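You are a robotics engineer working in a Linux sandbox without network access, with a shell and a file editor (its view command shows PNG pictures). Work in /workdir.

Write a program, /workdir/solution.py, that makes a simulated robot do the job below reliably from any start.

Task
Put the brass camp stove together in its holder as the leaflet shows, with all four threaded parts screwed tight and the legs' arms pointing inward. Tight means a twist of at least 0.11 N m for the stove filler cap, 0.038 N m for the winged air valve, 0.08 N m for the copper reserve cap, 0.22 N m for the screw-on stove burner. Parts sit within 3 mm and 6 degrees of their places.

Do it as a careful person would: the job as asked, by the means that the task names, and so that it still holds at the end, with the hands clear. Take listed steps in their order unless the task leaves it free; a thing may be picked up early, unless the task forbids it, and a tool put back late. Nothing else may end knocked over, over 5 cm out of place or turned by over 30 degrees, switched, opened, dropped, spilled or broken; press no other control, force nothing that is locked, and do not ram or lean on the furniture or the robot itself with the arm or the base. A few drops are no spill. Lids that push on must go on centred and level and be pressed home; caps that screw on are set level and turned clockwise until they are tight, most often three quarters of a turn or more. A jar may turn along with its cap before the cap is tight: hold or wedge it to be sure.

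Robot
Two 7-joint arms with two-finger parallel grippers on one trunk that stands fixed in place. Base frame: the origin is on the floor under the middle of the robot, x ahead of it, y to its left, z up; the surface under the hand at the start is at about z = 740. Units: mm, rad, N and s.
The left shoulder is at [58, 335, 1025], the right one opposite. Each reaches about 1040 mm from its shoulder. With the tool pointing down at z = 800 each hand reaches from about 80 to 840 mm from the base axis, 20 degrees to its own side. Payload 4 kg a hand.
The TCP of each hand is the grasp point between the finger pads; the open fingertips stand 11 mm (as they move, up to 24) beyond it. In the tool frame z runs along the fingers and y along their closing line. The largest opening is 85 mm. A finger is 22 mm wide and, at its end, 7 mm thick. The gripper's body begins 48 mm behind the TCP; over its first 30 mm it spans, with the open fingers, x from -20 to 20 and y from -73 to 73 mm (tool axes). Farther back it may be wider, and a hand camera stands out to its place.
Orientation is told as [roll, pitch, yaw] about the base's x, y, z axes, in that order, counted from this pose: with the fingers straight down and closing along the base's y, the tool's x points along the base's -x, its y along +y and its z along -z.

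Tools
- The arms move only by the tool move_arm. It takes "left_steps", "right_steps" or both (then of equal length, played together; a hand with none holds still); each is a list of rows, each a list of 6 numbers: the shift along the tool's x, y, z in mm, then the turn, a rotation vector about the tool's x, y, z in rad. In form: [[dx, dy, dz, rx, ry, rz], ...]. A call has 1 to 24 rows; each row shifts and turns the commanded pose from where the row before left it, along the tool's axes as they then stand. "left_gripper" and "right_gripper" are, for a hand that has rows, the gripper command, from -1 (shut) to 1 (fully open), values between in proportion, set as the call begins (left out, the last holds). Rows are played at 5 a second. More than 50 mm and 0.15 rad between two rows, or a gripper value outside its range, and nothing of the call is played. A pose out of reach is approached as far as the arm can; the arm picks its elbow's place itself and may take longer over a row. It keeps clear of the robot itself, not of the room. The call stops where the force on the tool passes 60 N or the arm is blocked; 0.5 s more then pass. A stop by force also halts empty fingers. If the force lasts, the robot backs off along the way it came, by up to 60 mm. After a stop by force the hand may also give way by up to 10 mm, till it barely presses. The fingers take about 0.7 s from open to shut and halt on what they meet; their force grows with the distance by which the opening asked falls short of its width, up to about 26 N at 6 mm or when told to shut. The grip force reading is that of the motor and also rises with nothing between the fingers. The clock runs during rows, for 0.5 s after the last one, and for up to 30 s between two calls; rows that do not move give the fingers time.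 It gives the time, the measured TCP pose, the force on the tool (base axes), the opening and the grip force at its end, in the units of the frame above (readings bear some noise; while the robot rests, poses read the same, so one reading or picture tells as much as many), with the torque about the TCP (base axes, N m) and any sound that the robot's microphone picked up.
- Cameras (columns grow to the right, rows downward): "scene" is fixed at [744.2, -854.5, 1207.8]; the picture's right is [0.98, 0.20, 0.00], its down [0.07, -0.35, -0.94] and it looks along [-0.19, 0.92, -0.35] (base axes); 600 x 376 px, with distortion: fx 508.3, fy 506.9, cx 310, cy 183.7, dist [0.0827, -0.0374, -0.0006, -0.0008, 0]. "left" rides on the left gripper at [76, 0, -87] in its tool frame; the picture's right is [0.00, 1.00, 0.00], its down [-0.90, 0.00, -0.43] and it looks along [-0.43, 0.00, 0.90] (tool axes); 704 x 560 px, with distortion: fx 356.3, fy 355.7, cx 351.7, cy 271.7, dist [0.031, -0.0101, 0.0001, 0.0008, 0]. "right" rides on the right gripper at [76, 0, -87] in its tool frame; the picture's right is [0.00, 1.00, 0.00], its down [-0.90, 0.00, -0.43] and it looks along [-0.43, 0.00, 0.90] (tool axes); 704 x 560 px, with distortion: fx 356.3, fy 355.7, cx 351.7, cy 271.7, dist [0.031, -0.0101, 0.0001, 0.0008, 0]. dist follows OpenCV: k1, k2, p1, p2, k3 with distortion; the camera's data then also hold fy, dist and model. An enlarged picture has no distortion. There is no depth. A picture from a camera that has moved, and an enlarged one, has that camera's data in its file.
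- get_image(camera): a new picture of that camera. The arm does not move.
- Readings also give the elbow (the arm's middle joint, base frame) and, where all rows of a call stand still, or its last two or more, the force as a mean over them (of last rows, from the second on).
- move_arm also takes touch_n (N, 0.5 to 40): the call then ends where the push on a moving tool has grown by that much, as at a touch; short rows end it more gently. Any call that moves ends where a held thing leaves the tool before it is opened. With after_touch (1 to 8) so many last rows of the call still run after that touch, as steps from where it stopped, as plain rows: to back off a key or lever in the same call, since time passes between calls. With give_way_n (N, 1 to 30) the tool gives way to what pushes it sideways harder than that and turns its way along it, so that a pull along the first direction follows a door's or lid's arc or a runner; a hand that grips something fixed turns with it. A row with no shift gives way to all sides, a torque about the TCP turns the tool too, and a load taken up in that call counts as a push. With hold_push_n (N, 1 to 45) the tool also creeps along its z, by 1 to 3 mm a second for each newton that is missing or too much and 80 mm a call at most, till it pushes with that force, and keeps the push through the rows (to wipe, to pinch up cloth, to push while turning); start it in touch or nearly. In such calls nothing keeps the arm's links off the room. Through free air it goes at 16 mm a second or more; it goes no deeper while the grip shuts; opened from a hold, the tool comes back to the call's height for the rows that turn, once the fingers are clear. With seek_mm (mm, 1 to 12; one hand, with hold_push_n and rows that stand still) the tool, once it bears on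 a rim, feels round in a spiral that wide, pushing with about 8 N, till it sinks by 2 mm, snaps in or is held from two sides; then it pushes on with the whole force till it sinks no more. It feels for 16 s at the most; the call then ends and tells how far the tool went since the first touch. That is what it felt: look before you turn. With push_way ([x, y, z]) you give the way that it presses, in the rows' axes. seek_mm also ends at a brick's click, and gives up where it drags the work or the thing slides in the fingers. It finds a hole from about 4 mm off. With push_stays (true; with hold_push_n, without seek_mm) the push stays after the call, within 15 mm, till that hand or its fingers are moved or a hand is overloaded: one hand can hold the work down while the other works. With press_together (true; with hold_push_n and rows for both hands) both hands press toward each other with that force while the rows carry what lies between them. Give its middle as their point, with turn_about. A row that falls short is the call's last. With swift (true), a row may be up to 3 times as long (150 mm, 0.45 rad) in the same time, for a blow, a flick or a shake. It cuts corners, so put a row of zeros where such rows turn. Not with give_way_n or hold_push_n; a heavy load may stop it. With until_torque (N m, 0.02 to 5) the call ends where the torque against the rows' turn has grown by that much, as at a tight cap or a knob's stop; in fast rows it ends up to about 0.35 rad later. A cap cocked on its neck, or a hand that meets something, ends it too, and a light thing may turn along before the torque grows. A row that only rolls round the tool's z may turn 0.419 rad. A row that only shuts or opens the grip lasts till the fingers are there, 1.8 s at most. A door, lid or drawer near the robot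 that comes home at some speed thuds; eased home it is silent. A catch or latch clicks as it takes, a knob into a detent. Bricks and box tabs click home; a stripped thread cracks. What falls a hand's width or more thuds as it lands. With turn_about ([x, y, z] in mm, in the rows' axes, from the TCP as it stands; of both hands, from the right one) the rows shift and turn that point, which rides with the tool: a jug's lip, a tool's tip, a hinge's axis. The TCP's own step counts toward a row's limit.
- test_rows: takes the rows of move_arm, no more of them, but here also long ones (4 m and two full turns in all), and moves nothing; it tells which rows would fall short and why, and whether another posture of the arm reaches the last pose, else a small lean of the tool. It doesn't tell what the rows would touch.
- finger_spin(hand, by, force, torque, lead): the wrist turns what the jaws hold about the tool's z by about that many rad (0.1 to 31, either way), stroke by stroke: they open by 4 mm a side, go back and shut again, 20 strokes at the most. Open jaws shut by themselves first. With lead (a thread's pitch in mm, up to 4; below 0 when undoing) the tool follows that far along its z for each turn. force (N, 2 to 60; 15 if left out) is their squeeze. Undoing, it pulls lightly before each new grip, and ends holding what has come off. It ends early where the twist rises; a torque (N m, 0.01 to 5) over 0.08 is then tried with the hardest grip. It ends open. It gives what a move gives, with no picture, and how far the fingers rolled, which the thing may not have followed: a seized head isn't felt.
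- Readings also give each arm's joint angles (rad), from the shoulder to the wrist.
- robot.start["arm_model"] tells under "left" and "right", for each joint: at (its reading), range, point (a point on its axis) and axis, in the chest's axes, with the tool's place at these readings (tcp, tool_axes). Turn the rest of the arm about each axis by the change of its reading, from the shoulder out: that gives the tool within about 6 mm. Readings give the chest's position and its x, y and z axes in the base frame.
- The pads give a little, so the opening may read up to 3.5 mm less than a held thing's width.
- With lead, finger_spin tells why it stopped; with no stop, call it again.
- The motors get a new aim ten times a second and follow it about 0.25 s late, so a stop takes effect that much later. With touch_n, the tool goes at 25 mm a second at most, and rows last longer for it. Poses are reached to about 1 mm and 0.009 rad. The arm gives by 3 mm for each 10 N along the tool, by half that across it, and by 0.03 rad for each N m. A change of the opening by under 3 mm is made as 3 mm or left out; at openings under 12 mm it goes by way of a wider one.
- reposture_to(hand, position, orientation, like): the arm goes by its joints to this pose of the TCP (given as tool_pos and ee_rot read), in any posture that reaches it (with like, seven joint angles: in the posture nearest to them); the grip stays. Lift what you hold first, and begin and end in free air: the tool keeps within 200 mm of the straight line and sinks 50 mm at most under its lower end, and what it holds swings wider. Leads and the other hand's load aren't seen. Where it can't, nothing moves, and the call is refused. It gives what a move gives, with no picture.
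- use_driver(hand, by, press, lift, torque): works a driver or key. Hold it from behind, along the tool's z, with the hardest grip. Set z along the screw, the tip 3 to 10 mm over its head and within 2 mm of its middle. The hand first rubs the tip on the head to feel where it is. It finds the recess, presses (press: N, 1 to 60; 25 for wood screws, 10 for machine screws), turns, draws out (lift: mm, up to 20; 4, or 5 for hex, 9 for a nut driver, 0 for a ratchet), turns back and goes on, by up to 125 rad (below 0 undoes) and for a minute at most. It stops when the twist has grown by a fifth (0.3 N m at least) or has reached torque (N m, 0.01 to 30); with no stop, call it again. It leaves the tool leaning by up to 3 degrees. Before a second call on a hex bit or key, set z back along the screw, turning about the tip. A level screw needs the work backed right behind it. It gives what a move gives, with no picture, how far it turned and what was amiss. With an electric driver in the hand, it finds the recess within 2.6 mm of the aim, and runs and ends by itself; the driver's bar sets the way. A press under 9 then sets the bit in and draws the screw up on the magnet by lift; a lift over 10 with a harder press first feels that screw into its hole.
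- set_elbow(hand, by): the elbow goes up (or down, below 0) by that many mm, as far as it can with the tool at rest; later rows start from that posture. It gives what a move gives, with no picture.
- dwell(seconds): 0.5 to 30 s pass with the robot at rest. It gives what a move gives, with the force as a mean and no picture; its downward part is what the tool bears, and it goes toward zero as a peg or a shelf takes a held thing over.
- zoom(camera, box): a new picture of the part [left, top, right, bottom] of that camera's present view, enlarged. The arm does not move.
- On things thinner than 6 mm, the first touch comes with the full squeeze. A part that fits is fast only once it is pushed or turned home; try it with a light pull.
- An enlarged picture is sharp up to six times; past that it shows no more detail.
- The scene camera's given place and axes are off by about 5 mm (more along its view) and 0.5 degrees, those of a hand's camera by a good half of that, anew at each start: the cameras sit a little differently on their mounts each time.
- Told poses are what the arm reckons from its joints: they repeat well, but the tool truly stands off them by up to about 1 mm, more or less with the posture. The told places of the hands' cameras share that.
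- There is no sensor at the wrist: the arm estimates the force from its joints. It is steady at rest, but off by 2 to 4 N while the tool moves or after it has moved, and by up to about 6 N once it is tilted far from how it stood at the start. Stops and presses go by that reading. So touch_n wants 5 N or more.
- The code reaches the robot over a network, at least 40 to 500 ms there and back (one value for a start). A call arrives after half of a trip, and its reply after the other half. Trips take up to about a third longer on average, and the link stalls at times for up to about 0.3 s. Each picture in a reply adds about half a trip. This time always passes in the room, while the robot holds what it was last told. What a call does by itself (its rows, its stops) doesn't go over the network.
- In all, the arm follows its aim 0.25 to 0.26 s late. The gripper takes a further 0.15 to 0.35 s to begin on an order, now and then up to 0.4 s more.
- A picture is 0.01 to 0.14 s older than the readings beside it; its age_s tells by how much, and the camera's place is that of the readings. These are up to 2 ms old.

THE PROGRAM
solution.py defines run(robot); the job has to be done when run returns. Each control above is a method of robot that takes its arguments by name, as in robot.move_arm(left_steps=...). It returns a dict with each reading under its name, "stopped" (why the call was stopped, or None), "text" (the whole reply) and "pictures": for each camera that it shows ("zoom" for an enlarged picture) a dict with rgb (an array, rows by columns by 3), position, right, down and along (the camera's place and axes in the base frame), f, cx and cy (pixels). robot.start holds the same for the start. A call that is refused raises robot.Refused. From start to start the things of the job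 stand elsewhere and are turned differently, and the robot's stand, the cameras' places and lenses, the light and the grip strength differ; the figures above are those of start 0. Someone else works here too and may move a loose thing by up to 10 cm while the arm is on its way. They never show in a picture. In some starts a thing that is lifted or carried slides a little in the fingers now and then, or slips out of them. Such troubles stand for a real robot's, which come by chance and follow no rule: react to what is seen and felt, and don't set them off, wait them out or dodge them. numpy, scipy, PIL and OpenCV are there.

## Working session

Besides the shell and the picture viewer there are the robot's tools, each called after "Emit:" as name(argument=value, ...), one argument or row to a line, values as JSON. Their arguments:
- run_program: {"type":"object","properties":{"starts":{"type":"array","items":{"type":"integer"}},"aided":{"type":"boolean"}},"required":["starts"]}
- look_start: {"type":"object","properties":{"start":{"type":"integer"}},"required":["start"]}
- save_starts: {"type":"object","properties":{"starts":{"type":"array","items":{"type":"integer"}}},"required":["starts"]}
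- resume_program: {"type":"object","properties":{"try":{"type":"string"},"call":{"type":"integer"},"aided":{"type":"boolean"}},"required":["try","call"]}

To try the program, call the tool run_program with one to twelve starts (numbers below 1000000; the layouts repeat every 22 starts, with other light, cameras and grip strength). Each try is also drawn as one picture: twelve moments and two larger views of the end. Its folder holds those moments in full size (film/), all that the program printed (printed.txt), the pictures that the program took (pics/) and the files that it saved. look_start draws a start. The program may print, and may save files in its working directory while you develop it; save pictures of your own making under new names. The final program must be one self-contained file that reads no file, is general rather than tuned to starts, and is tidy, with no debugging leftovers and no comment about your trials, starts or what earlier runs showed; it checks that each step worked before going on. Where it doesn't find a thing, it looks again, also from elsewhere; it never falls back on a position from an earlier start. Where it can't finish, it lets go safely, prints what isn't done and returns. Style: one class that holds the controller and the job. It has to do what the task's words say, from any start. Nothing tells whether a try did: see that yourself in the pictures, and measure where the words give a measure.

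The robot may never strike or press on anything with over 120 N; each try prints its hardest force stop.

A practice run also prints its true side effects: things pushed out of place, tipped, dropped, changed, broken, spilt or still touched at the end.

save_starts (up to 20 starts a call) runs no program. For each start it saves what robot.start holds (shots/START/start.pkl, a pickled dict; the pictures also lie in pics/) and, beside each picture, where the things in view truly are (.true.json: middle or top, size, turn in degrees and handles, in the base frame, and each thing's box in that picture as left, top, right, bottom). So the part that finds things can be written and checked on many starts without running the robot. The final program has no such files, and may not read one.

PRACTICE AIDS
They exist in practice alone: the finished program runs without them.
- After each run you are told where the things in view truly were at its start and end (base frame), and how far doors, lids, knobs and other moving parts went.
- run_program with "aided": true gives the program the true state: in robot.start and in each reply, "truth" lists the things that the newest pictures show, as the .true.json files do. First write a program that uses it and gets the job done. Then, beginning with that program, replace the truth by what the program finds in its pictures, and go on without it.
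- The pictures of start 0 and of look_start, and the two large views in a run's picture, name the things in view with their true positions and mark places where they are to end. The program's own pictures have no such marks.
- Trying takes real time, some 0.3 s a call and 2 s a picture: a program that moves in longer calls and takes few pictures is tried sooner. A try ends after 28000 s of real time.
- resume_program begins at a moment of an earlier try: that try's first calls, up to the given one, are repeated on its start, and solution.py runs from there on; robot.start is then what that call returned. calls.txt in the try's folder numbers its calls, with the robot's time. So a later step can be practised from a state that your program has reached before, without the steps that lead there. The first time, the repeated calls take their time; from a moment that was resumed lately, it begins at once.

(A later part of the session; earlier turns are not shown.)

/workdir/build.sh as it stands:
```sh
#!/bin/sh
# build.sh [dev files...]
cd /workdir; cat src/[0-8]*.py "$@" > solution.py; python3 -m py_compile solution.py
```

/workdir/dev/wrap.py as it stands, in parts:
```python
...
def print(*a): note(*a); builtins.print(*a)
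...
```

```bash
cd /workdir; grep -H "Setback\|Stopped" runs/024_*/printed.txt runs/025_*/printed.txt | sed 's/runs.//; s/.printed.txt//' | cut -c1-140; grep -H "found.*moved" runs/024_*/log.txt runs/025_*/log.txt | awk '{for(i=1;i<=NF;i++) if($i=="moved" && $(i+1)>7) print}' | sed 's/runs.//; s/.log.txt//' | cut -c1-130; grep -H " held " runs/024_*/log.txt runs/025_*/log.txt | python3 -c "
import sys,re
for l in sys.stdin:
    m=re.findall(r'\[([^]]*)\]',l); a=[abs(float(x)) for x in m[0].split()]; b=[abs(float(x)) for x in m[1].split()]
    if max(a)>3 or max(b)>4: print(l[5:120].strip())
"
```

```text
024_start11:Setback with the filler cap: it is no longer where it was.
024_start11:Setback with the filler cap: the hand has no room the way it holds it.
024_start11:Setback with the filler cap: it is no longer where it was.
024_start11:Setback with the filler cap: it is no longer where it was.
024_start11:Setback with the filler cap: there is no way to take hold of it.
024_start11:Setback with the filler cap: there is no way to take hold of it.
024_start11:Setback with the filler cap: there is no way to take hold of it.
024_start11:Setback with the filler cap: there is no way to take hold of it.
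024_start11:Stopped: SETBACKS.
024_start12:Setback with the reserve cap: no clear way.
024_start12:Setback with the burner: it slipped in the fingers.
024_start12:Setback with the burner: there is no way to take hold of it.
024_start12:Setback with the burner: there is no way to take hold of it.
024_start12:Setback with the burner: there is no way to take hold of it.
024_start12:Setback with the burner: there is no way to take hold of it.
024_start12:Setback with the burner: there is no way to take hold of it.
024_start12:Setback with the burner: there is no way to take hold of it.
024_start12:Stopped: SETBACKS.
024_start13:Setback with the air valve: no clear way.
024_start13:Setback with the spirit cup: the fingers did not close on it as they should.
024_start13:Setback with the spirit cup: no clear way.
024_start13:Setback with the spirit cup: no clear way.
024_start13:Setback with the spirit cup: no clear way.
024_start13:Setback with the spirit cup: no clear way.
024_start13:Setback with the spirit cup: no clear way.
024_start13:Setback with the spirit cup: no clear way.
024_start13:Stopped: SETBACKS.
024_start14:Setback with the filler cap: no clear way.
024_start14:Setback with the reserve cap: there is no way to take hold of it.
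024_start14:Setback with the reserve cap: there is no way to take hold of it.
024_start14:Setback with the reserve cap: there is no way to take hold of it.
024_start14:Setback with the reserve cap: there is no way to take hold of it.
024_start14:Setback with the reserve cap: there is no way to take hold of it.
024_start14:Setback with the reserve cap: there is no way to take hold of it.
024_start14:Setback with the reserve cap: there is no way to take hold of it.
024_start14:Stopped: SETBACKS.
024_start2:Setback with the reserve cap: it slipped in the fingers.
024_start2:Stopped: the reserve cap was not found.
024_start3:Setback with the filler cap: it is no longer where it was.
024_start3:Setback with the air valve: there is no way to take hold of it.
024_start3:Setback with the air valve: there is no way to take hold of it.
024_start3:Setback with the air valve: there is no way to take hold of it.
024_start3:Setback with the air valve: there is no way to take hold of it.
024_start3:Setback with the air valve: there is no way to take hold of it.
024_start3:Setback with the air valve: there is no way to take hold of it.
024_start3:Setback with the air valve: there is no way to take hold of it.
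024_start3:Stopped: SETBACKS.
024_start4:Setback with the air valve: there is no way to take hold of it.
024_start4:Setback with the air valve: there is no way to take hold of it.
024_start4:Setback with the air valve: there is no way to take hold of it.
024_start4:Setback with the air valve: there is no way to take hold of it.
024_start4:Setback with the air valve: there is no way to take hold of it.
024_start4:Setback with the air valve: there is no way to take hold of it.
024_start4:Setback with the air valve: there is no way to take hold of it.
024_start4:Setback with the air valve: there is no way to take hold of it.
024_start4:Stopped: SETBACKS.
024_start5:Setback with the air valve: no clear way.
024_start6:Setback with the spirit cup: the fingers met something on the way to it.
024_start6:Stopped: the spirit cup could not be brought onto its seat.
024_start7:Setback with the air valve: the fingers did not close on it as they should.
024_start7:Setback with the air valve: there is no way to take hold of it.
024_start7:Setback with the air valve: there is no way to take hold of it.
024_start7:Setback with the air valve: there is no way to take hold of it.
024_start7:Setback with the air valve: there is no way to take hold of it.
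024_start7:Setback with the air valve: there is no way to take hold of it.
024_start7:Setback with the air valve: there is no way to take hold of it.
024_start7:Setback with the air valve: there is no way to take hold of it.
024_start7:Stopped: SETBACKS.
024_start8:Setback with the air valve: the hand has no room the way it holds it.
024_start8:Setback with the spirit cup: there is no way to take hold of it.
024_start8:Setback with the spirit cup: there is no way to take hold of it.
024_start8:Setback with the spirit cup: there is no way to take hold of it.
024_start8:Setback with the spirit cup: there is no way to take hold of it.
024_start8:Setback with the spirit cup: there is no way to take hold of it.
024_start8:Setback with the spirit cup: there is no way to take hold of it.
024_start8:Setback with the spirit cup: there is no way to take hold of it.
024_start8:Stopped: SETBACKS.
024_start9:Setback with the leg: no clear way.
024_start9:Setback with the leg: no clear way.
024_start9:Setback with the leg: no clear way.
024_start9:Setback with the leg: no clear way.
024_start9:Setback with the leg: no clear way.
024_start9:Setback with the leg: no clear way.
025_start11:Setback with the air valve: the fingers did not close on it as they should.
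025_start11:Setback with the air valve: it is no longer where it was.
025_start16:Setback with the windshield: it is no longer where it was.
025_start19:Setback with the air valve: there is no clear way.
025_start19:Setback with the leg: it does not go onto its seat.
025_start19:Stopped: the leg was not found.
025_start25:Setback with the filler cap: it is no longer where it was.
025_start25:Setback with the burner: it slipped in the fingers.
025_start25:Setback with the burner: it slipped in the fingers.
025_start26:Setback with the air valve: it slipped in the fingers.
025_start35:Setback with the filler cap: it is no longer where it was.
025_start7:Setback with the air valve: there is no clear way.
025_start7:Setback with the outer flame cap: it is no longer where it was.
024_start11: 625  1280  found r [ 936.9 -185.1  752.6] tilt 103.5 moved 25 [3, 0.48, 0.53, 0.9]
024_start11: 736  1514  found r [ 945.8 -190.2  749.5] tilt 89.5 moved 24 [3, 0.45, 0.51, 0.91]
024_start12: 303   596  found r [ 527.  -158.1  750.8] tilt 114.5 moved 11 [2, 0.53, 0.58, 0.78]
024_start5:  64   175  found l [ 234.1 -200.4  740.1] tilt 1.4 moved 15 [2, 0.6, 0.65, 0.96]
024_start7: 426   820  found r [ 685.7 -144.9  753.9] tilt 114.4 moved 11 [3, 0.57, 0.61, 0.84]
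024_start8: 531   955  found r [427.6 168.1 742.1] tilt 5.0 moved 13 [3, 0.61, 0.66, 0.66, 'unsure']
025_start11: 106   246  found r [ 954.2 -174.3  757.8] tilt 146.0 moved 18 [3, 0.42, 0.54, 0.67]
025_start19: 132   333  found r [ 558.8 -199.2  750.9] tilt 114.3 moved 19 [2, 0.64, 0.7, 0.78]
025_start19: 847  1618  found l [357.3 112.9 753. ] tilt 4.5 moved 9 [2, 0.48, 0.52, 0.82]
025_start28:  77   181  found l [552.5  42.4 773.9] tilt 109.3 moved 34 [3, 0.76, 0.82, 0.84]
025_start35:  96   249  found r [ 569.3 -247.2  740.1] tilt 1.3 moved 10 [2, 0.62, 0.67, 0.96]
025_start36: 186   386  found r [ 696.6 -120.7  751.3] tilt 89.1 moved 18 [2, 0.56, 0.62, 0.91]
025_start36: 315   580  found r [ 442.3 -108.5  740.2] tilt 2.0 moved 10 [2, 0.56, 0.63, 0.59]
024_start12/log.txt: 200   401  held [-0.6  0.2 -1.2] [-0.4 -4.5 -0.8] 0.74 189
024_start7/log.txt: 327   632  held [-6.4 -0.4  9. ] [-0.  -6.6  0.2] 0.72 148
024_start7/log.txt: 415   800    right=-1.0 [ 689.2 -128.7  768.9] F [0.5 0.8 0.7] Mz -0.05 gap 0.0 r1 the held thi
024_start8/log.txt: 383   680  held [0.4 0.4 1.1] [-0.2  5.4 -0.1] 0.63 136
025_start11/log.txt: 890  1639  held [-8.2 -0.   0.7] [ 0.1 -4.9  0. ] 0.68 277
025_start11/log.txt: 958  1741  held [-3.5  0.2  3.6] [-0.2 -2.2  0.6] 0.62 234
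025_start15/log.txt: 752  1274  held [3.1 0.1 3.4] [-0.   2.4 -0.9] 0.65 304
025_start18/log.txt: 383   671  held [0.  0.2 0.1] [ 0.1 -4.2 -0.5] 0.60 142
025_start19/log.txt: 874  1664  held [-33.1   0.1  -8.3] [ -0.4 -11.5   0.7] 0.37 227
025_start19/log.txt: 940  1839  held [-22.   -0.5  14. ] [  0.2 -15.6   0. ] 0.75 268
025_start25/log.txt: 997  1729  held [-1.9  0.   3.2] [-0.2 -1.1  0. ] 0.72 265
025_start28/log.txt: 745  1309  held [-0.9  0.   3.1] [ 0.1 -0.1  0. ] 0.69 297
025_start28/log.txt: 815  1411  held [3.7 0.1 3.5] [-0.1  2.2 -1.2] 0.64 304
```

```bash
cd /workdir; rm -rf dev/src_v3; cp -r src dev/src_v3; ./build.sh dev/wrap.py && echo built
```

```text
built
```

Emit:
run_program(
  starts=[44,45,46,47,48,49,50,52,53,54,56,57],
)

```text
start 44: the program ran to its end; ended at 2010 s after 1073 calls; force stops 0; side effects: none; picture: runs/031_start44/film.png
truly, at the start (base frame, mm): spirit cup middle [523.0, -96.0, 746.0], turned -8.0 degrees; inner flame cap middle [821.0, 16.0, 750.0], turned -40.0 degrees; black outer flame cap middle [906.0, -68.0, 755.0], turned -75.0 degrees; stove windshield middle [414.0, 151.0, 787.0], turned -41.0 degrees; stove leg middle [364.0, 110.0, 820.0], turned -131.0 degrees; stove leg middle [402.0, 77.0, 820.0], turned -131.0 degrees; stove leg middle [439.0, 44.0, 820.0], turned -131.0 degrees; iron pot ring middle [526.0, 218.0, 768.0], turned -41.0 degrees; stove filler cap middle [513.0, -177.0, 751.0], turned -140.0 degrees; winged air valve middle [703.0, 121.0, 746.0], turned -3.0 degrees; copper reserve cap middle [831.0, -43.0, 761.0], turned 127.0 degrees; screw-on stove burner middle [587.0, -255.0, 758.0], turned -78.0 degrees; stove frame board middle [467.0, 150.0, 756.0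], turned -41.0 degrees; brass stove body middle [610.0, 22.0, 796.0], turned -45.0 degrees; stove leaflet middle [794.0, 253.0, 873.0], turned -50.0 degrees; stove burner board middle [731.0, -118.0, 751.0], turned -45.0 degrees
truly, at the end (base frame, mm): spirit cup middle [601.0, 22.0, 833.0], turned 36.0 degrees; black outer flame cap middle [601.0, 22.0, 882.0], turned -30.0 degrees; stove windshield middle [602.0, 21.0, 850.0], turned -57.0 degrees; stove leg middle [641.0, 60.0, 851.0], turned 44.0 degrees; stove leg middle [547.0, 36.0, 851.0], turned 163.0 degrees; stove leg middle [615.0, -33.0, 851.0], turned -76.0 degrees; iron pot ring middle [601.0, 21.0, 914.0], turned 14.0 degrees; stove filler cap middle [569.0, -10.0, 828.0], turned -112.0 degrees; winged air valve middle [569.0, -10.0, 842.0], turned 165.0 degrees; screw-on stove burner middle [601.0, 21.0, 857.0], turned -138.0 degrees; door lever middle [644.0, 872.0, 1021.0], turned to -0.0 degrees (shut 0.0, open 40.0)
truly, parts that move: door lever turns from 0 (shut) to 40 (open) degrees: -0 at the start, -0 to -0 on the way, -0 at the end
The stove is put together.
calls 1073 real 2543 sim 2010.0

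start 45: the program ran to its end; ended at 1528 s after 958 calls; force stops 0; side effects: none; picture: runs/031_start45/film.png
truly, at the start (base frame, mm): spirit cup middle [422.0, -60.0, 746.0], turned -157.0 degrees; inner flame cap middle [646.0, -144.0, 761.0], turned 150.0 degrees; black outer flame cap middle [582.0, -272.0, 755.0], turned 135.0 degrees; stove windshield middle [374.0, 190.0, 787.0], turned -48.0 degrees; stove leg middle [321.0, 154.0, 820.0], turned -138.0 degrees; stove leg middle [355.0, 118.0, 820.0], turned -138.0 degrees; stove leg middle [388.0, 81.0, 820.0], turned -138.0 degrees; iron pot ring middle [493.0, 245.0, 768.0], turned -48.0 degrees; stove filler cap middle [494.0, -11.0, 751.0], turned -109.0 degrees; winged air valve middle [767.0, 53.0, 746.0], turned -84.0 degrees; copper reserve cap middle [739.0, 4.0, 751.0], turned -32.0 degrees; screw-on stove burner middle [444.0, -126.0, 757.0], turned 154.0 degrees; brass stove body middle [575.0, 57.0, 796.0], turned -45.0 degrees; stove frame board middle [427.0, 184.0, 756.0], turned -48.0 degrees; stove burner board middle [691.0, -148.0, 751.0], turned -34.0 degrees
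truly, at the end (base frame, mm): spirit cup middle [566.0, 57.0, 833.0], turned -142.0 degrees; inner flame cap middle [566.0, 57.0, 879.0], turned 164.0 degrees; black outer flame cap middle [565.0, 57.0, 882.0], turned 25.0 degrees; stove windshield middle [566.0, 57.0, 850.0], turned -33.0 degrees; stove leg middle [606.0, 96.0, 851.0], turned 44.0 degrees; stove leg middle [512.0, 72.0, 851.0], turned 164.0 degrees; stove leg middle [579.0, 3.0, 851.0], turned -76.0 degrees; iron pot ring middle [567.0, 57.0, 914.0], turned 14.0 degrees; stove filler cap middle [534.0, 25.0, 828.0], turned 171.0 degrees; winged air valve middle [534.0, 25.0, 842.0], turned -166.0 degrees; copper reserve cap middle [554.0, 100.0, 824.0], turned 44.0 degrees; screw-on stove burner middle [566.0, 57.0, 857.0], turned 132.0 degrees; light switch rocker middle [802.0, 660.0, 1193.0], turned to 7.0 degrees (shut -7.0, open 7.0); stove frame board middle [427.0, 184.0, 756.0], turned -48.0 degrees
truly, parts that move: light switch rocker turns from -7 (shut) to 7 (open) degrees: 7 at the start, 7 to 7 on the way, 7 at the end; door lever turns from 0 (shut) to 40 (open) degrees: -0 at the start, -0 to -0 on the way, -0 at the end
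The stove is put together.
calls 958 real 2209 sim 1527.7

start 46: the program ran to its end; ended at 1590 s after 870 calls; force stops 0; side effects: none; picture: runs/031_start46/film.png
truly, at the start (base frame, mm): spirit cup middle [670.0, 67.0, 746.0], turned 70.0 degrees; inner flame cap middle [800.0, -44.0, 749.0], turned -35.0 degrees; black outer flame cap middle [551.0, -196.0, 752.0], turned 153.0 degrees; stove windshield middle [430.0, -125.0, 775.0], turned 170.0 degrees; stove leg middle [333.0, 8.0, 820.0], turned -133.0 degrees; stove leg middle [369.0, -26.0, 820.0], turned -133.0 degrees; stove leg middle [406.0, -60.0, 820.0], turned -133.0 degrees; iron pot ring middle [497.0, 112.0, 768.0], turned -43.0 degrees; stove filler cap middle [486.0, -186.0, 751.0], turned 28.0 degrees; winged air valve middle [777.0, -360.0, 746.0], turned 18.0 degrees; copper reserve cap middle [631.0, -349.0, 749.0], turned 126.0 degrees; screw-on stove burner middle [789.0, -244.0, 766.0], turned -32.0 degrees; stove frame board middle [436.0, 46.0, 756.0], turned -43.0 degrees; brass stove body middle [610.0, -49.0, 796.0], turned -45.0 degrees; stove leaflet middle [787.0, 187.0, 873.0], turned -40.0 degrees; stove burner board middle [714.0, -205.0, 751.0], turned -45.0 degrees
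truly, at the end (base frame, mm): spirit cup middle [601.0, -49.0, 833.0], turned 114.0 degrees; inner flame cap middle [601.0, -50.0, 879.0], turned -126.0 degrees; black outer flame cap middle [601.0, -51.0, 882.0], turned 168.0 degrees; stove windshield middle [601.0, -51.0, 850.0], turned 49.0 degrees; stove leg middle [641.0, -11.0, 851.0], turned 45.0 degrees; stove leg middle [547.0, -35.0, 851.0], turned 165.0 degrees; stove leg middle [615.0, -104.0, 851.0], turned -75.0 degrees; iron pot ring middle [601.0, -49.0, 914.0], turned -166.0 degrees; stove filler cap middle [569.0, -82.0, 828.0], turned -9.0 degrees; winged air valve middle [569.0, -82.0, 842.0], turned -165.0 degrees; copper reserve cap middle [590.0, -6.0, 824.0], turned 169.0 degrees; screw-on stove burner middle [601.0, -50.0, 857.0], turned -97.0 degrees; door lever middle [644.0, 801.0, 1021.0], turned to -0.0 degrees (shut 0.0, open 40.0); light switch rocker middle [837.0, 554.0, 1193.0], turned to 7.0 degrees (shut -7.0, open 7.0)
truly, parts that move: light switch rocker turns from -7 (shut) to 7 (open) degrees: 7 at the start, 7 to 7 on the way, 7 at the end; door lever turns from 0 (shut) to 40 (open) degrees: -0 at the start, -0 to -0 on the way, -0 at the end
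The stove is put together.
calls 870 real 2258 sim 1590.2

start 47: the program ran to its end; ended at 1584 s after 982 calls; force stops 0; side effects: none; picture: runs/031_start47/film.png
truly, at the start (base frame, mm): spirit cup middle [641.0, 184.0, 746.0], turned -138.0 degrees; inner flame cap middle [613.0, -257.0, 749.0], turned -97.0 degrees; black outer flame cap middle [670.0, 119.0, 752.0], turned -27.0 degrees; stove windshield middle [455.0, -71.0, 775.0], turned 34.0 degrees; stove leg middle [286.0, 120.0, 820.0], turned -133.0 degrees; stove leg middle [322.0, 86.0, 820.0], turned -133.0 degrees; stove leg middle [359.0, 52.0, 820.0], turned -133.0 degrees; iron pot ring middle [451.0, 224.0, 768.0], turned -43.0 degrees; stove filler cap middle [454.0, 17.0, 751.0], turned -139.0 degrees; winged air valve middle [579.0, -105.0, 758.0], turned -39.0 degrees; copper reserve cap middle [396.0, -35.0, 749.0], turned 1.0 degrees; screw-on stove burner middle [709.0, 32.0, 768.0], turned -173.0 degrees; brass stove body middle [575.0, 57.0, 796.0], turned -45.0 degrees; stove frame board middle [389.0, 158.0, 756.0], turned -43.0 degrees; stove burner board middle [679.0, -99.0, 751.0], turned -45.0 degrees
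truly, at the end (base frame, mm): spirit cup middle [566.0, 56.0, 833.0], turned -138.0 degrees; inner flame cap middle [566.0, 57.0, 879.0], turned -97.0 degrees; black outer flame cap middle [566.0, 56.0, 882.0], turned -163.0 degrees; stove windshield middle [566.0, 56.0, 850.0], turned 63.0 degrees; stove leg middle [606.0, 96.0, 851.0], turned 44.0 degrees; stove leg middle [512.0, 72.0, 851.0], turned 164.0 degrees; stove leg middle [580.0, 3.0, 851.0], turned -76.0 degrees; iron pot ring middle [566.0, 56.0, 914.0], turned -45.0 degrees; stove filler cap middle [534.0, 25.0, 828.0], turned 140.0 degrees; winged air valve middle [534.0, 25.0, 842.0], turned 165.0 degrees; copper reserve cap middle [554.0, 100.0, 824.0], turned 37.0 degrees; screw-on stove burner middle [566.0, 57.0, 857.0], turned -77.0 degrees; light switch rocker middle [802.0, 660.0, 1193.0], turned to 7.0 degrees (shut -7.0, open 7.0)
truly, parts that move: light switch rocker turns from -7 (shut) to 7 (open) degrees: 7 at the start, 7 to 7 on the way, 7 at the end; door lever turns from 0 (shut) to 40 (open) degrees: -0 at the start, -0 to -0 on the way, -0 at the end
Setback with the reserve cap: it is no longer where it was.
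The stove is put together.
calls 982 real 2245 sim 1583.6

start 48: the program ran to its end; ended at 1306 s after 765 calls; force stops 0; side effects: none; picture: runs/031_start48/film.png
truly, at the start (base frame, mm): spirit cup middle [485.0, 147.0, 758.0], turned 116.0 degrees; inner flame cap middle [805.0, 61.0, 749.0], turned -164.0 degrees; black outer flame cap middle [751.0, 105.0, 752.0], turned 57.0 degrees; stove windshield middle [530.0, -126.0, 775.0], turned -38.0 degrees; stove leg middle [416.0, 116.0, 820.0], turned -137.0 degrees; stove leg middle [450.0, 80.0, 820.0], turned -137.0 degrees; stove leg middle [484.0, 43.0, 820.0], turned -137.0 degrees; iron pot ring middle [589.0, 207.0, 768.0], turned -47.0 degrees; stove filler cap middle [686.0, -269.0, 751.0], turned -49.0 degrees; winged air valve middle [596.0, -74.0, 746.0], turned 159.0 degrees; copper reserve cap middle [803.0, -17.0, 761.0], turned 8.0 degrees; screw-on stove burner middle [911.0, -171.0, 757.0], turned 46.0 degrees; stove frame board middle [523.0, 146.0, 756.0], turned -47.0 degrees; brass stove body middle [681.0, 22.0, 796.0], turned -45.0 degrees; stove leaflet middle [873.0, 274.0, 873.0], turned -46.0 degrees
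truly, at the end (base frame, mm): spirit cup middle [485.0, 147.0, 758.0], turned 116.0 degrees; inner flame cap middle [805.0, 61.0, 749.0], turned -164.0 degrees; black outer flame cap middle [751.0, 105.0, 752.0], turned 57.0 degrees; stove windshield middle [530.0, -126.0, 775.0], turned -38.0 degrees; stove leg middle [416.0, 116.0, 820.0], turned -137.0 degrees; stove leg middle [450.0, 80.0, 820.0], turned -137.0 degrees; stove leg middle [484.0, 43.0, 820.0], turned -137.0 degrees; iron pot ring middle [589.0, 207.0, 768.0], turned -47.0 degrees; stove filler cap middle [640.0, -10.0, 828.0], turned -44.0 degrees; winged air valve middle [504.0, -40.0, 746.0], turned 150.0 degrees; copper reserve cap middle [660.0, 65.0, 824.0], turned 56.0 degrees; screw-on stove burner middle [911.0, -171.0, 757.0], turned 46.0 degrees
Stopped: the air valve could not be brought onto its seat.
Not done: seating the air valve, seating the spirit cup, seating the burner, seating the inner flame cap, seating the outer flame cap, seating the windshield, seating the leg, seating the leg, seating the leg, seating the pot ring.
calls 765 real 1913 sim 1306.2

start 49: the program ran to its end; ended at 1690 s after 912 calls; force stops 0; side effects: none; picture: runs/031_start49/film.png
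truly, at the start (base frame, mm): spirit cup middle [404.0, 226.0, 758.0], turned -80.0 degrees; inner flame cap middle [234.0, -200.0, 749.0], turned 119.0 degrees; black outer flame cap middle [580.0, -66.0, 752.0], turned 178.0 degrees; stove windshield middle [308.0, -27.0, 775.0], turned -51.0 degrees; stove leg middle [322.0, 216.0, 820.0], turned 179.0 degrees; stove leg middle [321.0, 166.0, 820.0], turned 179.0 degrees; stove leg middle [319.0, 116.0, 820.0], turned 179.0 degrees; iron pot ring middle [509.0, 161.0, 768.0], turned -91.0 degrees; stove filler cap middle [581.0, -192.0, 751.0], turned -129.0 degrees; winged air valve middle [357.0, -290.0, 746.0], turned 24.0 degrees; copper reserve cap middle [471.0, -292.0, 749.0], turned 110.0 degrees; screw-on stove burner middle [569.0, 16.0, 757.0], turned 101.0 degrees; stove frame board middle [419.0, 164.0, 756.0], turned -91.0 degrees; stove burner board middle [410.0, -200.0, 751.0], turned -90.0 degrees; brass stove body middle [447.0, -16.0, 796.0], turned -90.0 degrees
truly, at the end (base frame, mm): spirit cup middle [440.0, -10.0, 833.0], turned -153.0 degrees; black outer flame cap middle [440.0, -10.0, 882.0], turned 177.0 degrees; stove windshield middle [440.0, -10.0, 850.0], turned -22.0 degrees; stove leg middle [496.0, -10.0, 851.0], turned -1.0 degrees; stove leg middle [412.0, 39.0, 851.0], turned 119.0 degrees; stove leg middle [412.0, -59.0, 851.0], turned -121.0 degrees; iron pot ring middle [441.0, -11.0, 914.0], turned -31.0 degrees; stove filler cap middle [395.0, -10.0, 828.0], turned -81.0 degrees; winged air valve middle [395.0, -10.0, 842.0], turned 120.0 degrees; screw-on stove burner middle [440.0, -10.0, 857.0], turned -75.0 degrees; green t-shirt middle [710.0, -384.0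, 775.0], its own corners (two of the hem, then the upper outer ends) [[715.0, -303.0, 742.0], [733.0, -379.0, 741.0], [612.0, -400.0, 741.0], [783.0, -323.0, 743.0]], the middle of its top edge [657.0, -476.0, 742.0], 17% lying open; stove burner board middle [410.0, -200.0, 751.0], turned -90.0 degrees
truly, parts that move: light switch rocker turns from -7 (shut) to 7 (open) degrees: 7 at the start, 7 to 7 on the way, 7 at the end
The stove is put together.
calls 912 real 2272 sim 1690.0

start 50: the program ran to its end; ended at 1843 s after 976 calls; force stops 0; side effects: none; picture: runs/031_start50/film.png
truly, at the start (base frame, mm): spirit cup middle [430.0, 1.0, 746.0], turned -60.0 degrees; inner flame cap middle [824.0, -114.0, 749.0], turned 0.0 degrees; black outer flame cap middle [778.0, -143.0, 764.0], turned 8.0 degrees; stove windshield middle [386.0, 209.0, 787.0], turned -44.0 degrees; stove leg middle [335.0, 170.0, 820.0], turned -134.0 degrees; stove leg middle [371.0, 136.0, 820.0], turned -134.0 degrees; stove leg middle [407.0, 101.0, 820.0], turned -134.0 degrees; iron pot ring middle [501.0, 271.0, 768.0], turned -44.0 degrees; stove filler cap middle [701.0, 151.0, 751.0], turned 125.0 degrees; winged air valve middle [561.0, -45.0, 746.0], turned 101.0 degrees; copper reserve cap middle [727.0, 29.0, 761.0], turned -30.0 degrees; screw-on stove burner middle [530.0, 30.0, 764.0], turned -153.0 degrees; stove frame board middle [439.0, 206.0, 756.0], turned -44.0 degrees; brass stove body middle [610.0, 93.0, 796.0], turned -45.0 degrees; stove burner board middle [737.0, -87.0, 751.0], turned -33.0 degrees
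truly, at the end (base frame, mm): spirit cup middle [601.0, 92.0, 833.0], turned -46.0 degrees; inner flame cap middle [601.0, 91.0, 879.0], turned 15.0 degrees; black outer flame cap middle [601.0, 92.0, 882.0], turned 52.0 degrees; stove windshield middle [600.0, 92.0, 850.0], turned 173.0 degrees; stove leg middle [640.0, 131.0, 851.0], turned 45.0 degrees; stove leg middle [547.0, 106.0, 851.0], turned 165.0 degrees; stove leg middle [615.0, 37.0, 851.0], turned -75.0 degrees; iron pot ring middle [602.0, 92.0, 914.0], turned -45.0 degrees; stove filler cap middle [569.0, 60.0, 828.0], turned 18.0 degrees; winged air valve middle [569.0, 60.0, 842.0], turned 151.0 degrees; copper reserve cap middle [589.0, 135.0, 824.0], turned 3.0 degrees; screw-on stove burner middle [601.0, 91.0, 857.0], turned 172.0 degrees; stove frame board middle [439.0, 207.0, 756.0], turned -44.0 degrees
Setback with the pot ring: it slipped in the fingers.
The stove is put together.
calls 976 real 2440 sim 1843.1

start 52: the program ran to its end; ended at 1523 s after 925 calls; force stops 0; side effects: none; picture: runs/031_start52/film.png
truly, at the start (base frame, mm): spirit cup middle [428.0, 168.0, 758.0], turned 114.0 degrees; inner flame cap middle [764.0, 130.0, 749.0], turned 119.0 degrees; black outer flame cap middle [542.0, -58.0, 752.0], turned -133.0 degrees; stove windshield middle [453.0, 49.0, 775.0], turned 138.0 degrees; stove leg middle [324.0, 171.0, 820.0], turned -135.0 degrees; stove leg middle [360.0, 135.0, 820.0], turned -135.0 degrees; stove leg middle [395.0, 100.0, 820.0], turned -135.0 degrees; iron pot ring middle [492.0, 269.0, 768.0], turned -45.0 degrees; stove filler cap middle [689.0, 169.0, 751.0], turned 11.0 degrees; winged air valve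 middle [664.0, -64.0, 758.0], turned 102.0 degrees; copper reserve cap middle [754.0, -35.0, 761.0], turned -3.0 degrees; screw-on stove burner middle [528.0, 18.0, 757.0], turned 130.0 degrees; stove frame board middle [429.0, 205.0, 756.0], turned -45.0 degrees; brass stove body middle [610.0, 93.0, 796.0], turned -45.0 degrees; stove burner board middle [739.0, -100.0, 751.0], turned -65.0 degrees
truly, at the end (base frame, mm): spirit cup middle [602.0, 92.0, 833.0], turned 8.0 degrees; inner flame cap middle [601.0, 92.0, 879.0], turned 118.0 degrees; black outer flame cap middle [602.0, 92.0, 882.0], turned -134.0 degrees; stove windshield middle [601.0, 92.0, 850.0], turned -177.0 degrees; stove leg middle [641.0, 132.0, 851.0], turned 44.0 degrees; stove leg middle [547.0, 107.0, 851.0], turned 164.0 degrees; stove leg middle [615.0, 38.0, 851.0], turned -76.0 degrees; iron pot ring middle [601.0, 91.0, 914.0], turned -45.0 degrees; stove filler cap middle [569.0, 60.0, 828.0], turned 2.0 degrees; winged air valve middle [569.0, 60.0, 842.0], turned 165.0 degrees; screw-on stove burner middle [601.0, 92.0, 857.0], turned -172.0 degrees; stove frame board middle [429.0, 205.0, 756.0], turned -45.0 degrees
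The stove is put together.
calls 925 real 2170 sim 1522.9

start 53: the program ran to its end; ended at 1726 s after 955 calls; force stops 0; side effects: none; picture: runs/031_start53/film.png
truly, at the start (base frame, mm): spirit cup middle [441.0, 25.0, 746.0], turned 123.0 degrees; inner flame cap middle [652.0, -190.0, 749.0], turned -11.0 degrees; black outer flame cap middle [775.0, -36.0, 764.0], turned -123.0 degrees; stove windshield middle [475.0, 229.0, 787.0], turned -43.0 degrees; stove leg middle [425.0, 189.0, 820.0], turned -133.0 degrees; stove leg middle [462.0, 155.0, 820.0], turned -133.0 degrees; stove leg middle [498.0, 121.0, 820.0], turned -133.0 degrees; iron pot ring middle [589.0, 294.0, 768.0], turned -43.0 degrees; stove filler cap middle [491.0, -20.0, 751.0], turned -119.0 degrees; winged air valve middle [741.0, -235.0, 746.0], turned 72.0 degrees; copper reserve cap middle [693.0, -83.0, 761.0], turned 128.0 degrees; screw-on stove burner middle [588.0, -52.0, 757.0], turned -148.0 degrees; stove frame board middle [528.0, 227.0, 756.0], turned -43.0 degrees; brass stove body middle [681.0, 93.0, 796.0], turned -45.0 degrees; stove burner board middle [753.0, -82.0, 751.0], turned -44.0 degrees
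truly, at the end (base frame, mm): spirit cup middle [672.0, 94.0, 833.0], turned -161.0 degrees; inner flame cap middle [672.0, 93.0, 879.0], turned -40.0 degrees; black outer flame cap middle [672.0, 93.0, 882.0], turned -81.0 degrees; stove windshield middle [671.0, 93.0, 850.0], turned -103.0 degrees; stove leg middle [712.0, 133.0, 851.0], turned 45.0 degrees; stove leg middle [618.0, 107.0, 851.0], turned 165.0 degrees; stove leg middle [687.0, 39.0, 851.0], turned -75.0 degrees; iron pot ring middle [673.0, 91.0, 914.0], turned -45.0 degrees; stove filler cap middle [640.0, 61.0, 828.0], turned -117.0 degrees; winged air valve middle [640.0, 61.0, 842.0], turned -14.0 degrees; copper reserve cap middle [660.0, 136.0, 824.0], turned 106.0 degrees; screw-on stove burner middle [672.0, 93.0, 857.0], turned -151.0 degrees; stove frame board middle [528.0, 227.0, 756.0], turned -43.0 degrees
The stove is put together.
calls 955 real 2325 sim 1726.0

start 54: the program ran to its end; ended at 1580 s after 868 calls; force stops 0; side effects: none; picture: runs/031_start54/film.png
truly, at the start (base frame, mm): spirit cup middle [418.0, 14.0, 746.0], turned -132.0 degrees; inner flame cap middle [742.0, -165.0, 749.0], turned -37.0 degrees; black outer flame cap middle [746.0, 78.0, 752.0], turned -117.0 degrees; stove windshield middle [375.0, 152.0, 787.0], turned 33.0 degrees; stove leg middle [292.0, 133.0, 820.0], turned -135.0 degrees; stove leg middle [327.0, 97.0, 820.0], turned -135.0 degrees; stove leg middle [362.0, 62.0, 820.0], turned -135.0 degrees; iron pot ring middle [461.0, 230.0, 768.0], turned -45.0 degrees; stove filler cap middle [426.0, -74.0, 751.0], turned 126.0 degrees; winged air valve middle [491.0, -79.0, 746.0], turned -107.0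 degrees; copper reserve cap middle [633.0, -142.0, 761.0], turned -35.0 degrees; screw-on stove burner middle [502.0, -138.0, 757.0], turned 96.0 degrees; stove frame board middle [397.0, 166.0, 756.0], turned -45.0 degrees; brass stove body middle [575.0, 57.0, 796.0], turned -45.0 degrees; stove leaflet middle [777.0, 296.0, 873.0], turned -41.0 degrees; stove burner board middle [679.0, -99.0, 751.0], turned -45.0 degrees
truly, at the end (base frame, mm): spirit cup middle [566.0, 57.0, 833.0], turned -162.0 degrees; inner flame cap middle [566.0, 56.0, 879.0], turned 54.0 degrees; black outer flame cap middle [566.0, 57.0, 882.0], turned -132.0 degrees; stove windshield middle [567.0, 56.0, 850.0], turned 6.0 degrees; stove leg middle [605.0, 96.0, 851.0], turned 45.0 degrees; stove leg middle [512.0, 72.0, 851.0], turned 165.0 degrees; stove leg middle [579.0, 3.0, 851.0], turned -76.0 degrees; iron pot ring middle [566.0, 56.0, 914.0], turned -45.0 degrees; stove filler cap middle [533.0, 25.0, 828.0], turned 112.0 degrees; winged air valve middle [533.0, 25.0, 842.0], turned -165.0 degrees; copper reserve cap middle [554.0, 100.0, 824.0], turned -56.0 degrees; screw-on stove burner middle [566.0, 57.0, 857.0], turned -30.0 degrees; light switch rocker middle [802.0, 660.0, 1193.0], turned to 7.0 degrees (shut -7.0, open 7.0)
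truly, parts that move: light switch rocker turns from -7 (shut) to 7 (open) degrees: 7 at the start, 7 to 7 on the way, 7 at the end
The stove is put together.
calls 868 real 2235 sim 1580.3

start 56: the program ran to its end; ended at 1693 s after 927 calls; force stops 0; side effects: none; picture: runs/031_start56/film.png
truly, at the start (base frame, mm): spirit cup middle [456.0, -78.0, 746.0], turned -53.0 degrees; inner flame cap middle [686.0, -264.0, 749.0], turned -59.0 degrees; black outer flame cap middle [714.0, 83.0, 752.0], turned -78.0 degrees; stove windshield middle [383.0, 134.0, 787.0], turned -47.0 degrees; stove leg middle [330.0, 98.0, 820.0], turned -137.0 degrees; stove leg middle [364.0, 61.0, 820.0], turned -137.0 degrees; stove leg middle [399.0, 25.0, 820.0], turned -137.0 degrees; iron pot ring middle [502.0, 190.0, 768.0], turned -47.0 degrees; stove filler cap middle [791.0, -244.0, 751.0], turned 170.0 degrees; winged air valve middle [530.0, -153.0, 746.0], turned 144.0 degrees; copper reserve cap middle [901.0, -73.0, 749.0], turned 6.0 degrees; screw-on stove burner middle [546.0, -126.0, 757.0], turned -117.0 degrees; brass stove body middle [610.0, 22.0, 796.0], turned -45.0 degrees; stove frame board middle [436.0, 129.0, 756.0], turned -47.0 degrees; stove burner board middle [744.0, -117.0, 751.0], turned -40.0 degrees
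truly, at the end (base frame, mm): spirit cup middle [601.0, 21.0, 833.0], turned -99.0 degrees; inner flame cap middle [601.0, 21.0, 879.0], turned -76.0 degrees; black outer flame cap middle [601.0, 21.0, 882.0], turned -78.0 degrees; stove windshield middle [601.0, 22.0, 850.0], turned 106.0 degrees; stove leg middle [641.0, 60.0, 851.0], turned 44.0 degrees; stove leg middle [547.0, 36.0, 851.0], turned 164.0 degrees; stove leg middle [615.0, -33.0, 851.0], turned -76.0 degrees; iron pot ring middle [601.0, 21.0, 914.0], turned -45.0 degrees; stove filler cap middle [569.0, -10.0, 828.0], turned 152.0 degrees; winged air valve middle [569.0, -10.0, 842.0], turned -165.0 degrees; copper reserve cap middle [590.0, 65.0, 824.0], turned -24.0 degrees; screw-on stove burner middle [601.0, 21.0, 857.0], turned 158.0 degrees; door lever middle [644.0, 872.0, 1021.0], turned to -0.0 degrees (shut 0.0, open 40.0)
truly, parts that move: door lever turns from 0 (shut) to 40 (open) degrees: -0 at the start, -0 to -0 on the way, -0 at the end
The stove is put together.
calls 927 real 2302 sim 1693.0

start 57: the program ran to its end; ended at 1512 s after 879 calls; force stops 0; side effects: none; picture: runs/031_start57/film.png
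truly, at the start (base frame, mm): spirit cup middle [381.0, 134.0, 758.0], turned -177.0 degrees; inner flame cap middle [569.0, -248.0, 749.0], turned 11.0 degrees; black outer flame cap middle [568.0, -81.0, 758.0], turned -36.0 degrees; stove windshield middle [357.0, -50.0, 781.0], turned 24.0 degrees; stove leg middle [295.0, 109.0, 820.0], turned -132.0 degrees; stove leg middle [332.0, 75.0, 820.0], turned -132.0 degrees; stove leg middle [369.0, 42.0, 820.0], turned -132.0 degrees; iron pot ring middle [458.0, 215.0, 768.0], turned -42.0 degrees; stove filler cap middle [424.0, -91.0, 751.0], turned 103.0 degrees; winged air valve middle [509.0, -210.0, 746.0], turned -75.0 degrees; copper reserve cap middle [498.0, -144.0, 749.0], turned -118.0 degrees; screw-on stove burner middle [839.0, -105.0, 758.0], turned -177.0 degrees; brass stove body middle [575.0, 57.0, 796.0], turned -45.0 degrees; stove frame board middle [398.0, 148.0, 756.0], turned -42.0 degrees; stove leaflet middle [752.0, 262.0, 873.0], turned -50.0 degrees; stove burner board middle [678.0, -97.0, 751.0], turned -44.0 degrees
truly, at the end (base frame, mm): spirit cup middle [566.0, 57.0, 833.0], turned -103.0 degrees; inner flame cap middle [566.0, 56.0, 879.0], turned -65.0 degrees; black outer flame cap middle [567.0, 56.0, 882.0], turned 6.0 degrees; stove windshield middle [567.0, 57.0, 850.0], turned 126.0 degrees; stove leg middle [606.0, 95.0, 851.0], turned 44.0 degrees; stove leg middle [512.0, 72.0, 851.0], turned 164.0 degrees; stove leg middle [579.0, 2.0, 851.0], turned -75.0 degrees; iron pot ring middle [566.0, 57.0, 914.0], turned -106.0 degrees; stove filler cap middle [534.0, 25.0, 828.0], turned 85.0 degrees; winged air valve middle [534.0, 25.0, 842.0], turned -152.0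 degrees; copper reserve cap middle [554.0, 100.0, 824.0], turned -149.0 degrees; light switch rocker middle [802.0, 660.0, 1193.0], turned to 7.0 degrees (shut -7.0, open 7.0)
truly, parts that move: light switch rocker turns from -7 (shut) to 7 (open) degrees: 7 at the start, 7 to 7 on the way, 7 at the end; door lever turns from 0 (shut) to 40 (open) degrees: -0 at the start, -0 to -0 on the way, -0 at the end
The stove is put together.
calls 879 real 2175 sim 1511.4
```

```bash
cd /workdir; awk '/== air valve/{n++} n>=2' runs/031_start48/log.txt | cut -c1-175 | head -70; cat /tmp/sim1.txt | cut -c1-220
```

```text
 309   590 == air valve real 1172
 315   600  found l [593.  -81.8 750.1] tilt 114.1 moved 0 [2, 0.74, 0.81, 0.82]
 315   600  plan l [499.1 -46.6 750.3] 114 cost 112 w 25 gap 6 lean 6/6 tip [ 0.   1.  17.8] 14s
 324   623  reach: part moved [-0.1  0.1 -0.1] err [ 0.  -0.6  0.7]
 325   625    touch=5 [597.8 -69.9 764.5] F [-0.7  0.8  0.7] Mz -0.05 gap 36.7 r9 the force on the tool ch
 328   630  picked 25.4
 331   634  held [-0.5  0.1  0.3] [ 0.2 -0.3 -0.1] 0.75 179
 334   640    touch=5 [505.3 -35.7 765.9] F [-0.6 -0.4 -0.1] Mz -0.01 gap 25.4 r11 the force on the tool ch
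 334   640  let go at [ -72.8 -170.7    1.5]
 336   642 == air valve real 1222
 342   648  found l [498.7 -46.7 750.4] tilt 114.2 moved 0 [2, 0.72, 0.78, 0.79]
 342   648  plan l [499.1 -46.6 750.3] 114 cost 115 w 25 gap 6 lean 1/1 tip [ 0.   2.7 16.8] 18s
 350   667  reach: part moved [ 0.2 -0.2 -0.1] err [-0.3  0.5 -0.1]
 351   669    touch=5 [506.3 -34.8 763.6] F [-1.4  0.   1.4] Mz -0.01 gap 36.7 r8 the force on the tool ch
 354   673  picked 25.0
 357   675  held [-0.4  0.   0.6] [ 0.  -0.8  0.2] 0.76 176
 360   680    touch=5 [505.9 -34.3 764.6] F [0.7 0.1 0.8] Mz 0.04 gap 25.0 r11 the force on the tool ch
 360   680  let go at [ -73.1 -170.3    0.7]
 362   683 == air valve real 1273
 368   689  found l [499.  -46.6 750.6] tilt 114.1 moved 1 [2, 0.7, 0.77, 0.79]
 368   689  plan l [499.1 -46.6 750.3] 114 cost 121 w 25 gap 6 lean 1/1 tip [ 0.   2.1 18.1] 17s
 373   704  reach: part moved [ 0.2  0.3 -0.1] err [0.1 0.2 0.2]
 374   706    touch=5 [507.8 -33.4 763.4] F [-1.3  0.8  4.9] Mz 0.08 gap 37.1 
 376   709  picked 25.0
 379   711  held [-0.4  0.1  0.5] [ 0.  -0.9  0.1] 0.76 176
 382   717    touch=5 [506.1 -33.9 764.5] F [ 0.4 -1.   0.5] Mz 0.15 gap 25.0 r11 the force on the tool ch
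 382   717  let go at [ -72.7 -171.4    0.9]
 384   719 == air valve real 1320
 390   725  found l [498.3 -47.5 750.3] tilt 114.0 moved 1 [2, 0.69, 0.76, 0.79]
 390   725  plan l [499.1 -46.6 750.3] 114 cost 128 w 25 gap 6 lean 1/1 tip [ 0.   1.5 19.5] 15s
 398   743  reach: part moved [ 0.3  0.2 -0.2] err [ 0.4 -0.8 -0.7]
 399   745    touch=5 [507.4 -32.9 763.7] F [-1.1  0.5  0.9] Mz -0.05 gap 36.7 r7 the force on the tool ch
 402   748  picked 25.0
 405   750  held [-1.   0.   1.2] [-0.  -1.  -0.3] 0.73 176
 408   756    touch=5 [507.8 -32.6 764.8] F [-0.9  0.3  0.4] Mz -0.08 gap 25.0 r11 the force on the tool ch
 408   756  let go at [ -72.2 -170.7    0.4]
 410   758 == air valve real 1365
 416   764  found l [498.9 -47.6 750.3] tilt 113.7 moved 1 [2, 0.66, 0.72, 0.8]
 416   764  plan l [499.1 -46.6 750.3] 114 cost 134 w 25 gap 6 lean 1/1 tip [ 0.   1.8 16.3] 9s
 424   782  reach: part moved [ 0.1 -0.  -0.2] err [-0.1  0.6 -0.6]
 425   784    touch=5 [507.  -37.  763.6] F [-0.4  1.1  3.6] Mz 0.06 gap 37.1 
 427   787  picked 25.4
 430   789  held [-0.5  0.1  0.9] [ 0.  -0.9  0.6] 0.74 176
 433   794    touch=5 [505.1 -35.7 764.5] F [-1.  -0.4  0.8] Mz -0.05 gap 25.4 r11 the force on the tool ch
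 433   794  let go at [ -72.8 -171.1    0.5]
 435   797 == air valve real 1406
 441   803  found l [498.5 -47.7 751. ] tilt 114.6 moved 2 [2, 0.71, 0.77, 0.78]
 441   803  plan l [499.1 -46.6 750.3] 114 cost 139 w 25 gap 6 lean 0/1 tip [ 0.   2.7 16.8] 8s
 449   822  reach: part moved [ 0.2 -0.  -0.1] err [ 0.4  0.4 -0.6]
 450   824    touch=5 [506.2 -36.  763.5] F [-0.8  0.6  0.2] Mz 0.04 gap 37.1 r7 the force on the tool ch
 453   827  picked 25.0
 456   829  held [-0.4  0.   0.8] [-0.  -1.7  0.2] 0.75 176
 459   836    touch=5 [505.9 -34.1 764.6] F [-0.6  0.3  0.4] Mz -0.19 gap 25.0 r13 the force on the tool ch
 459   836  let go at [ -73.1 -170.5    1. ]
 461   839 == air valve real 1446
 467   845  found l [498.5 -46.7 750.7] tilt 114.2 moved 1 [2, 0.71, 0.77, 0.79]
 467   845  plan l [499.1 -46.6 750.3] 114 cost 145 w 25 gap 6 lean 1/1 tip [ 0.   2.7 16.8] 9s
 475   862  reach: part moved [ 0.3  0.1 -0.1] err [ 0.5 -0.2  0.7]
 476   864    touch=5 [505.6 -34.3 763.6] F [-0.5 -0.4  1.4] Mz 0.02 gap 37.1 r9 the force on the tool ch
 479   868  picked 25.0
 482   870  held [-0.3 -0.   0.6] [ 0.  -0.7 -0.1] 0.75 176
 485   875    touch=5 [505.9 -34.6 764.6] F [-0.8 -0.8  1. ] Mz 0.04 gap 25.0 r11 the force on the tool ch
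 485   875  let go at [ -72.8 -170.5    0.7]
 487   878 == air valve real 1483
 493   884  found l [498.8 -47.1 750.4] tilt 114.0 moved 1 [2, 0.71, 0.77, 0.79]
 493   884  plan l [499.1 -46.6 750.3] 114 cost 151 w 25 gap 6 lean 1/1 tip [ 0.   2.7 16.8] 9s
 501   902  reach: part moved [ 0.1  0.1 -0.1] err [-0.  -0.3  0.1]
 502   904    touch=5 [506.3 -34.9 763.6] F [ 0.1  0.8 -0.3] Mz 0.06 gap 37.1 r8 the force on the tool ch
 505   908  picked 25.0
 508   910  held [-0.3 -0.   0.6] [ 0.  -0.6 -0. ] 0.76 176
2:1 filler  t 90 NOGRASP 23s
2:1 leg     t 90 NOGRASP 6s
2:1 total 136s routes 15s rows 878
5:1 filler  t141 | l c92 w25 g6 62/46>34 9s FAIL no way | l c99 w25 g6 48/61>34^ 9s n21 h92 | r c22 w25 g6 0/0>S 0s n15 h140 
5:1 total 133s routes 26s rows 1114
8:1 total 96s routes 7s rows 1077
13:1 leg     t 90 | r c112 w6 g6 0/0>90 2s n30 h212 | r c117 w6 g6 0/0>90 2s n2 h58 | r c123 w6 g6 0/0>90 3s n2 h58 | r c129 w6 g6 0/0>90 2s n2 h58 | r c135 w6 g6 0/0>90 2s n2LOOP
13:1 leg     t 90 | l c111 w6 g6 0/0>90 2s n26 h165 | l c115 w6 g6 0/0>90 2s n2 h58 | l c121 w6 g6 0/0>90 2s n2 h58 | l c127 w6 g6 0/0>90 2s n2 h58 | l c133 w6 g6 0/0>90 1s n2LOOP
13:1 total 115s routes 10s rows 1202
15:1 leg     t 90 | r c131 w6 g3 5/5>90 2s n33 h210 | r c118 w6 g6 0/0>90 3s n4 h58 | r c123 w6 g6 0/0>90 3s n2 h58 | r c129 w6 g6 0/0>90 3s n2 h58 | r c135 w6 g6 0/0>90 3s n2LOOP
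15:1 leg     t 90 NOGRASP 1s
15:1 total 62s routes 11s rows 861
16:1 air val t  0 NOGRASP 21s
16:1 leg     t 90 | r c113 w6 g6 0/0>90 3s n33 h212 | r c117 w6 g6 0/0>90 2s n2 h58 | r c123 w6 g6 0/0>90 2s n2 h58 | r c129 w6 g6 0/0>90 2s n2 h58 | r c135 w6 g6 0/0>90 2s n2LOOP
16:1 leg     t 90 NOGRASP 4s
16:1 total 107s routes 7s rows 845
17:1 total 195s routes 16s rows 557
18:1 leg     t 90 | l c110 w6 g6 0/0>90 9s n5 h58 | l c116 w6 g6 0/0>90 13s n4 h69 | l c121 w6 g6 0/0>90 13s n2 h58 | l c127 w6 g6 0/0>90 8s n2 h58 | l c133 w6 g6 0/0>90 8s n2LOOP
18:1 total 433s routes 28s rows 979
```

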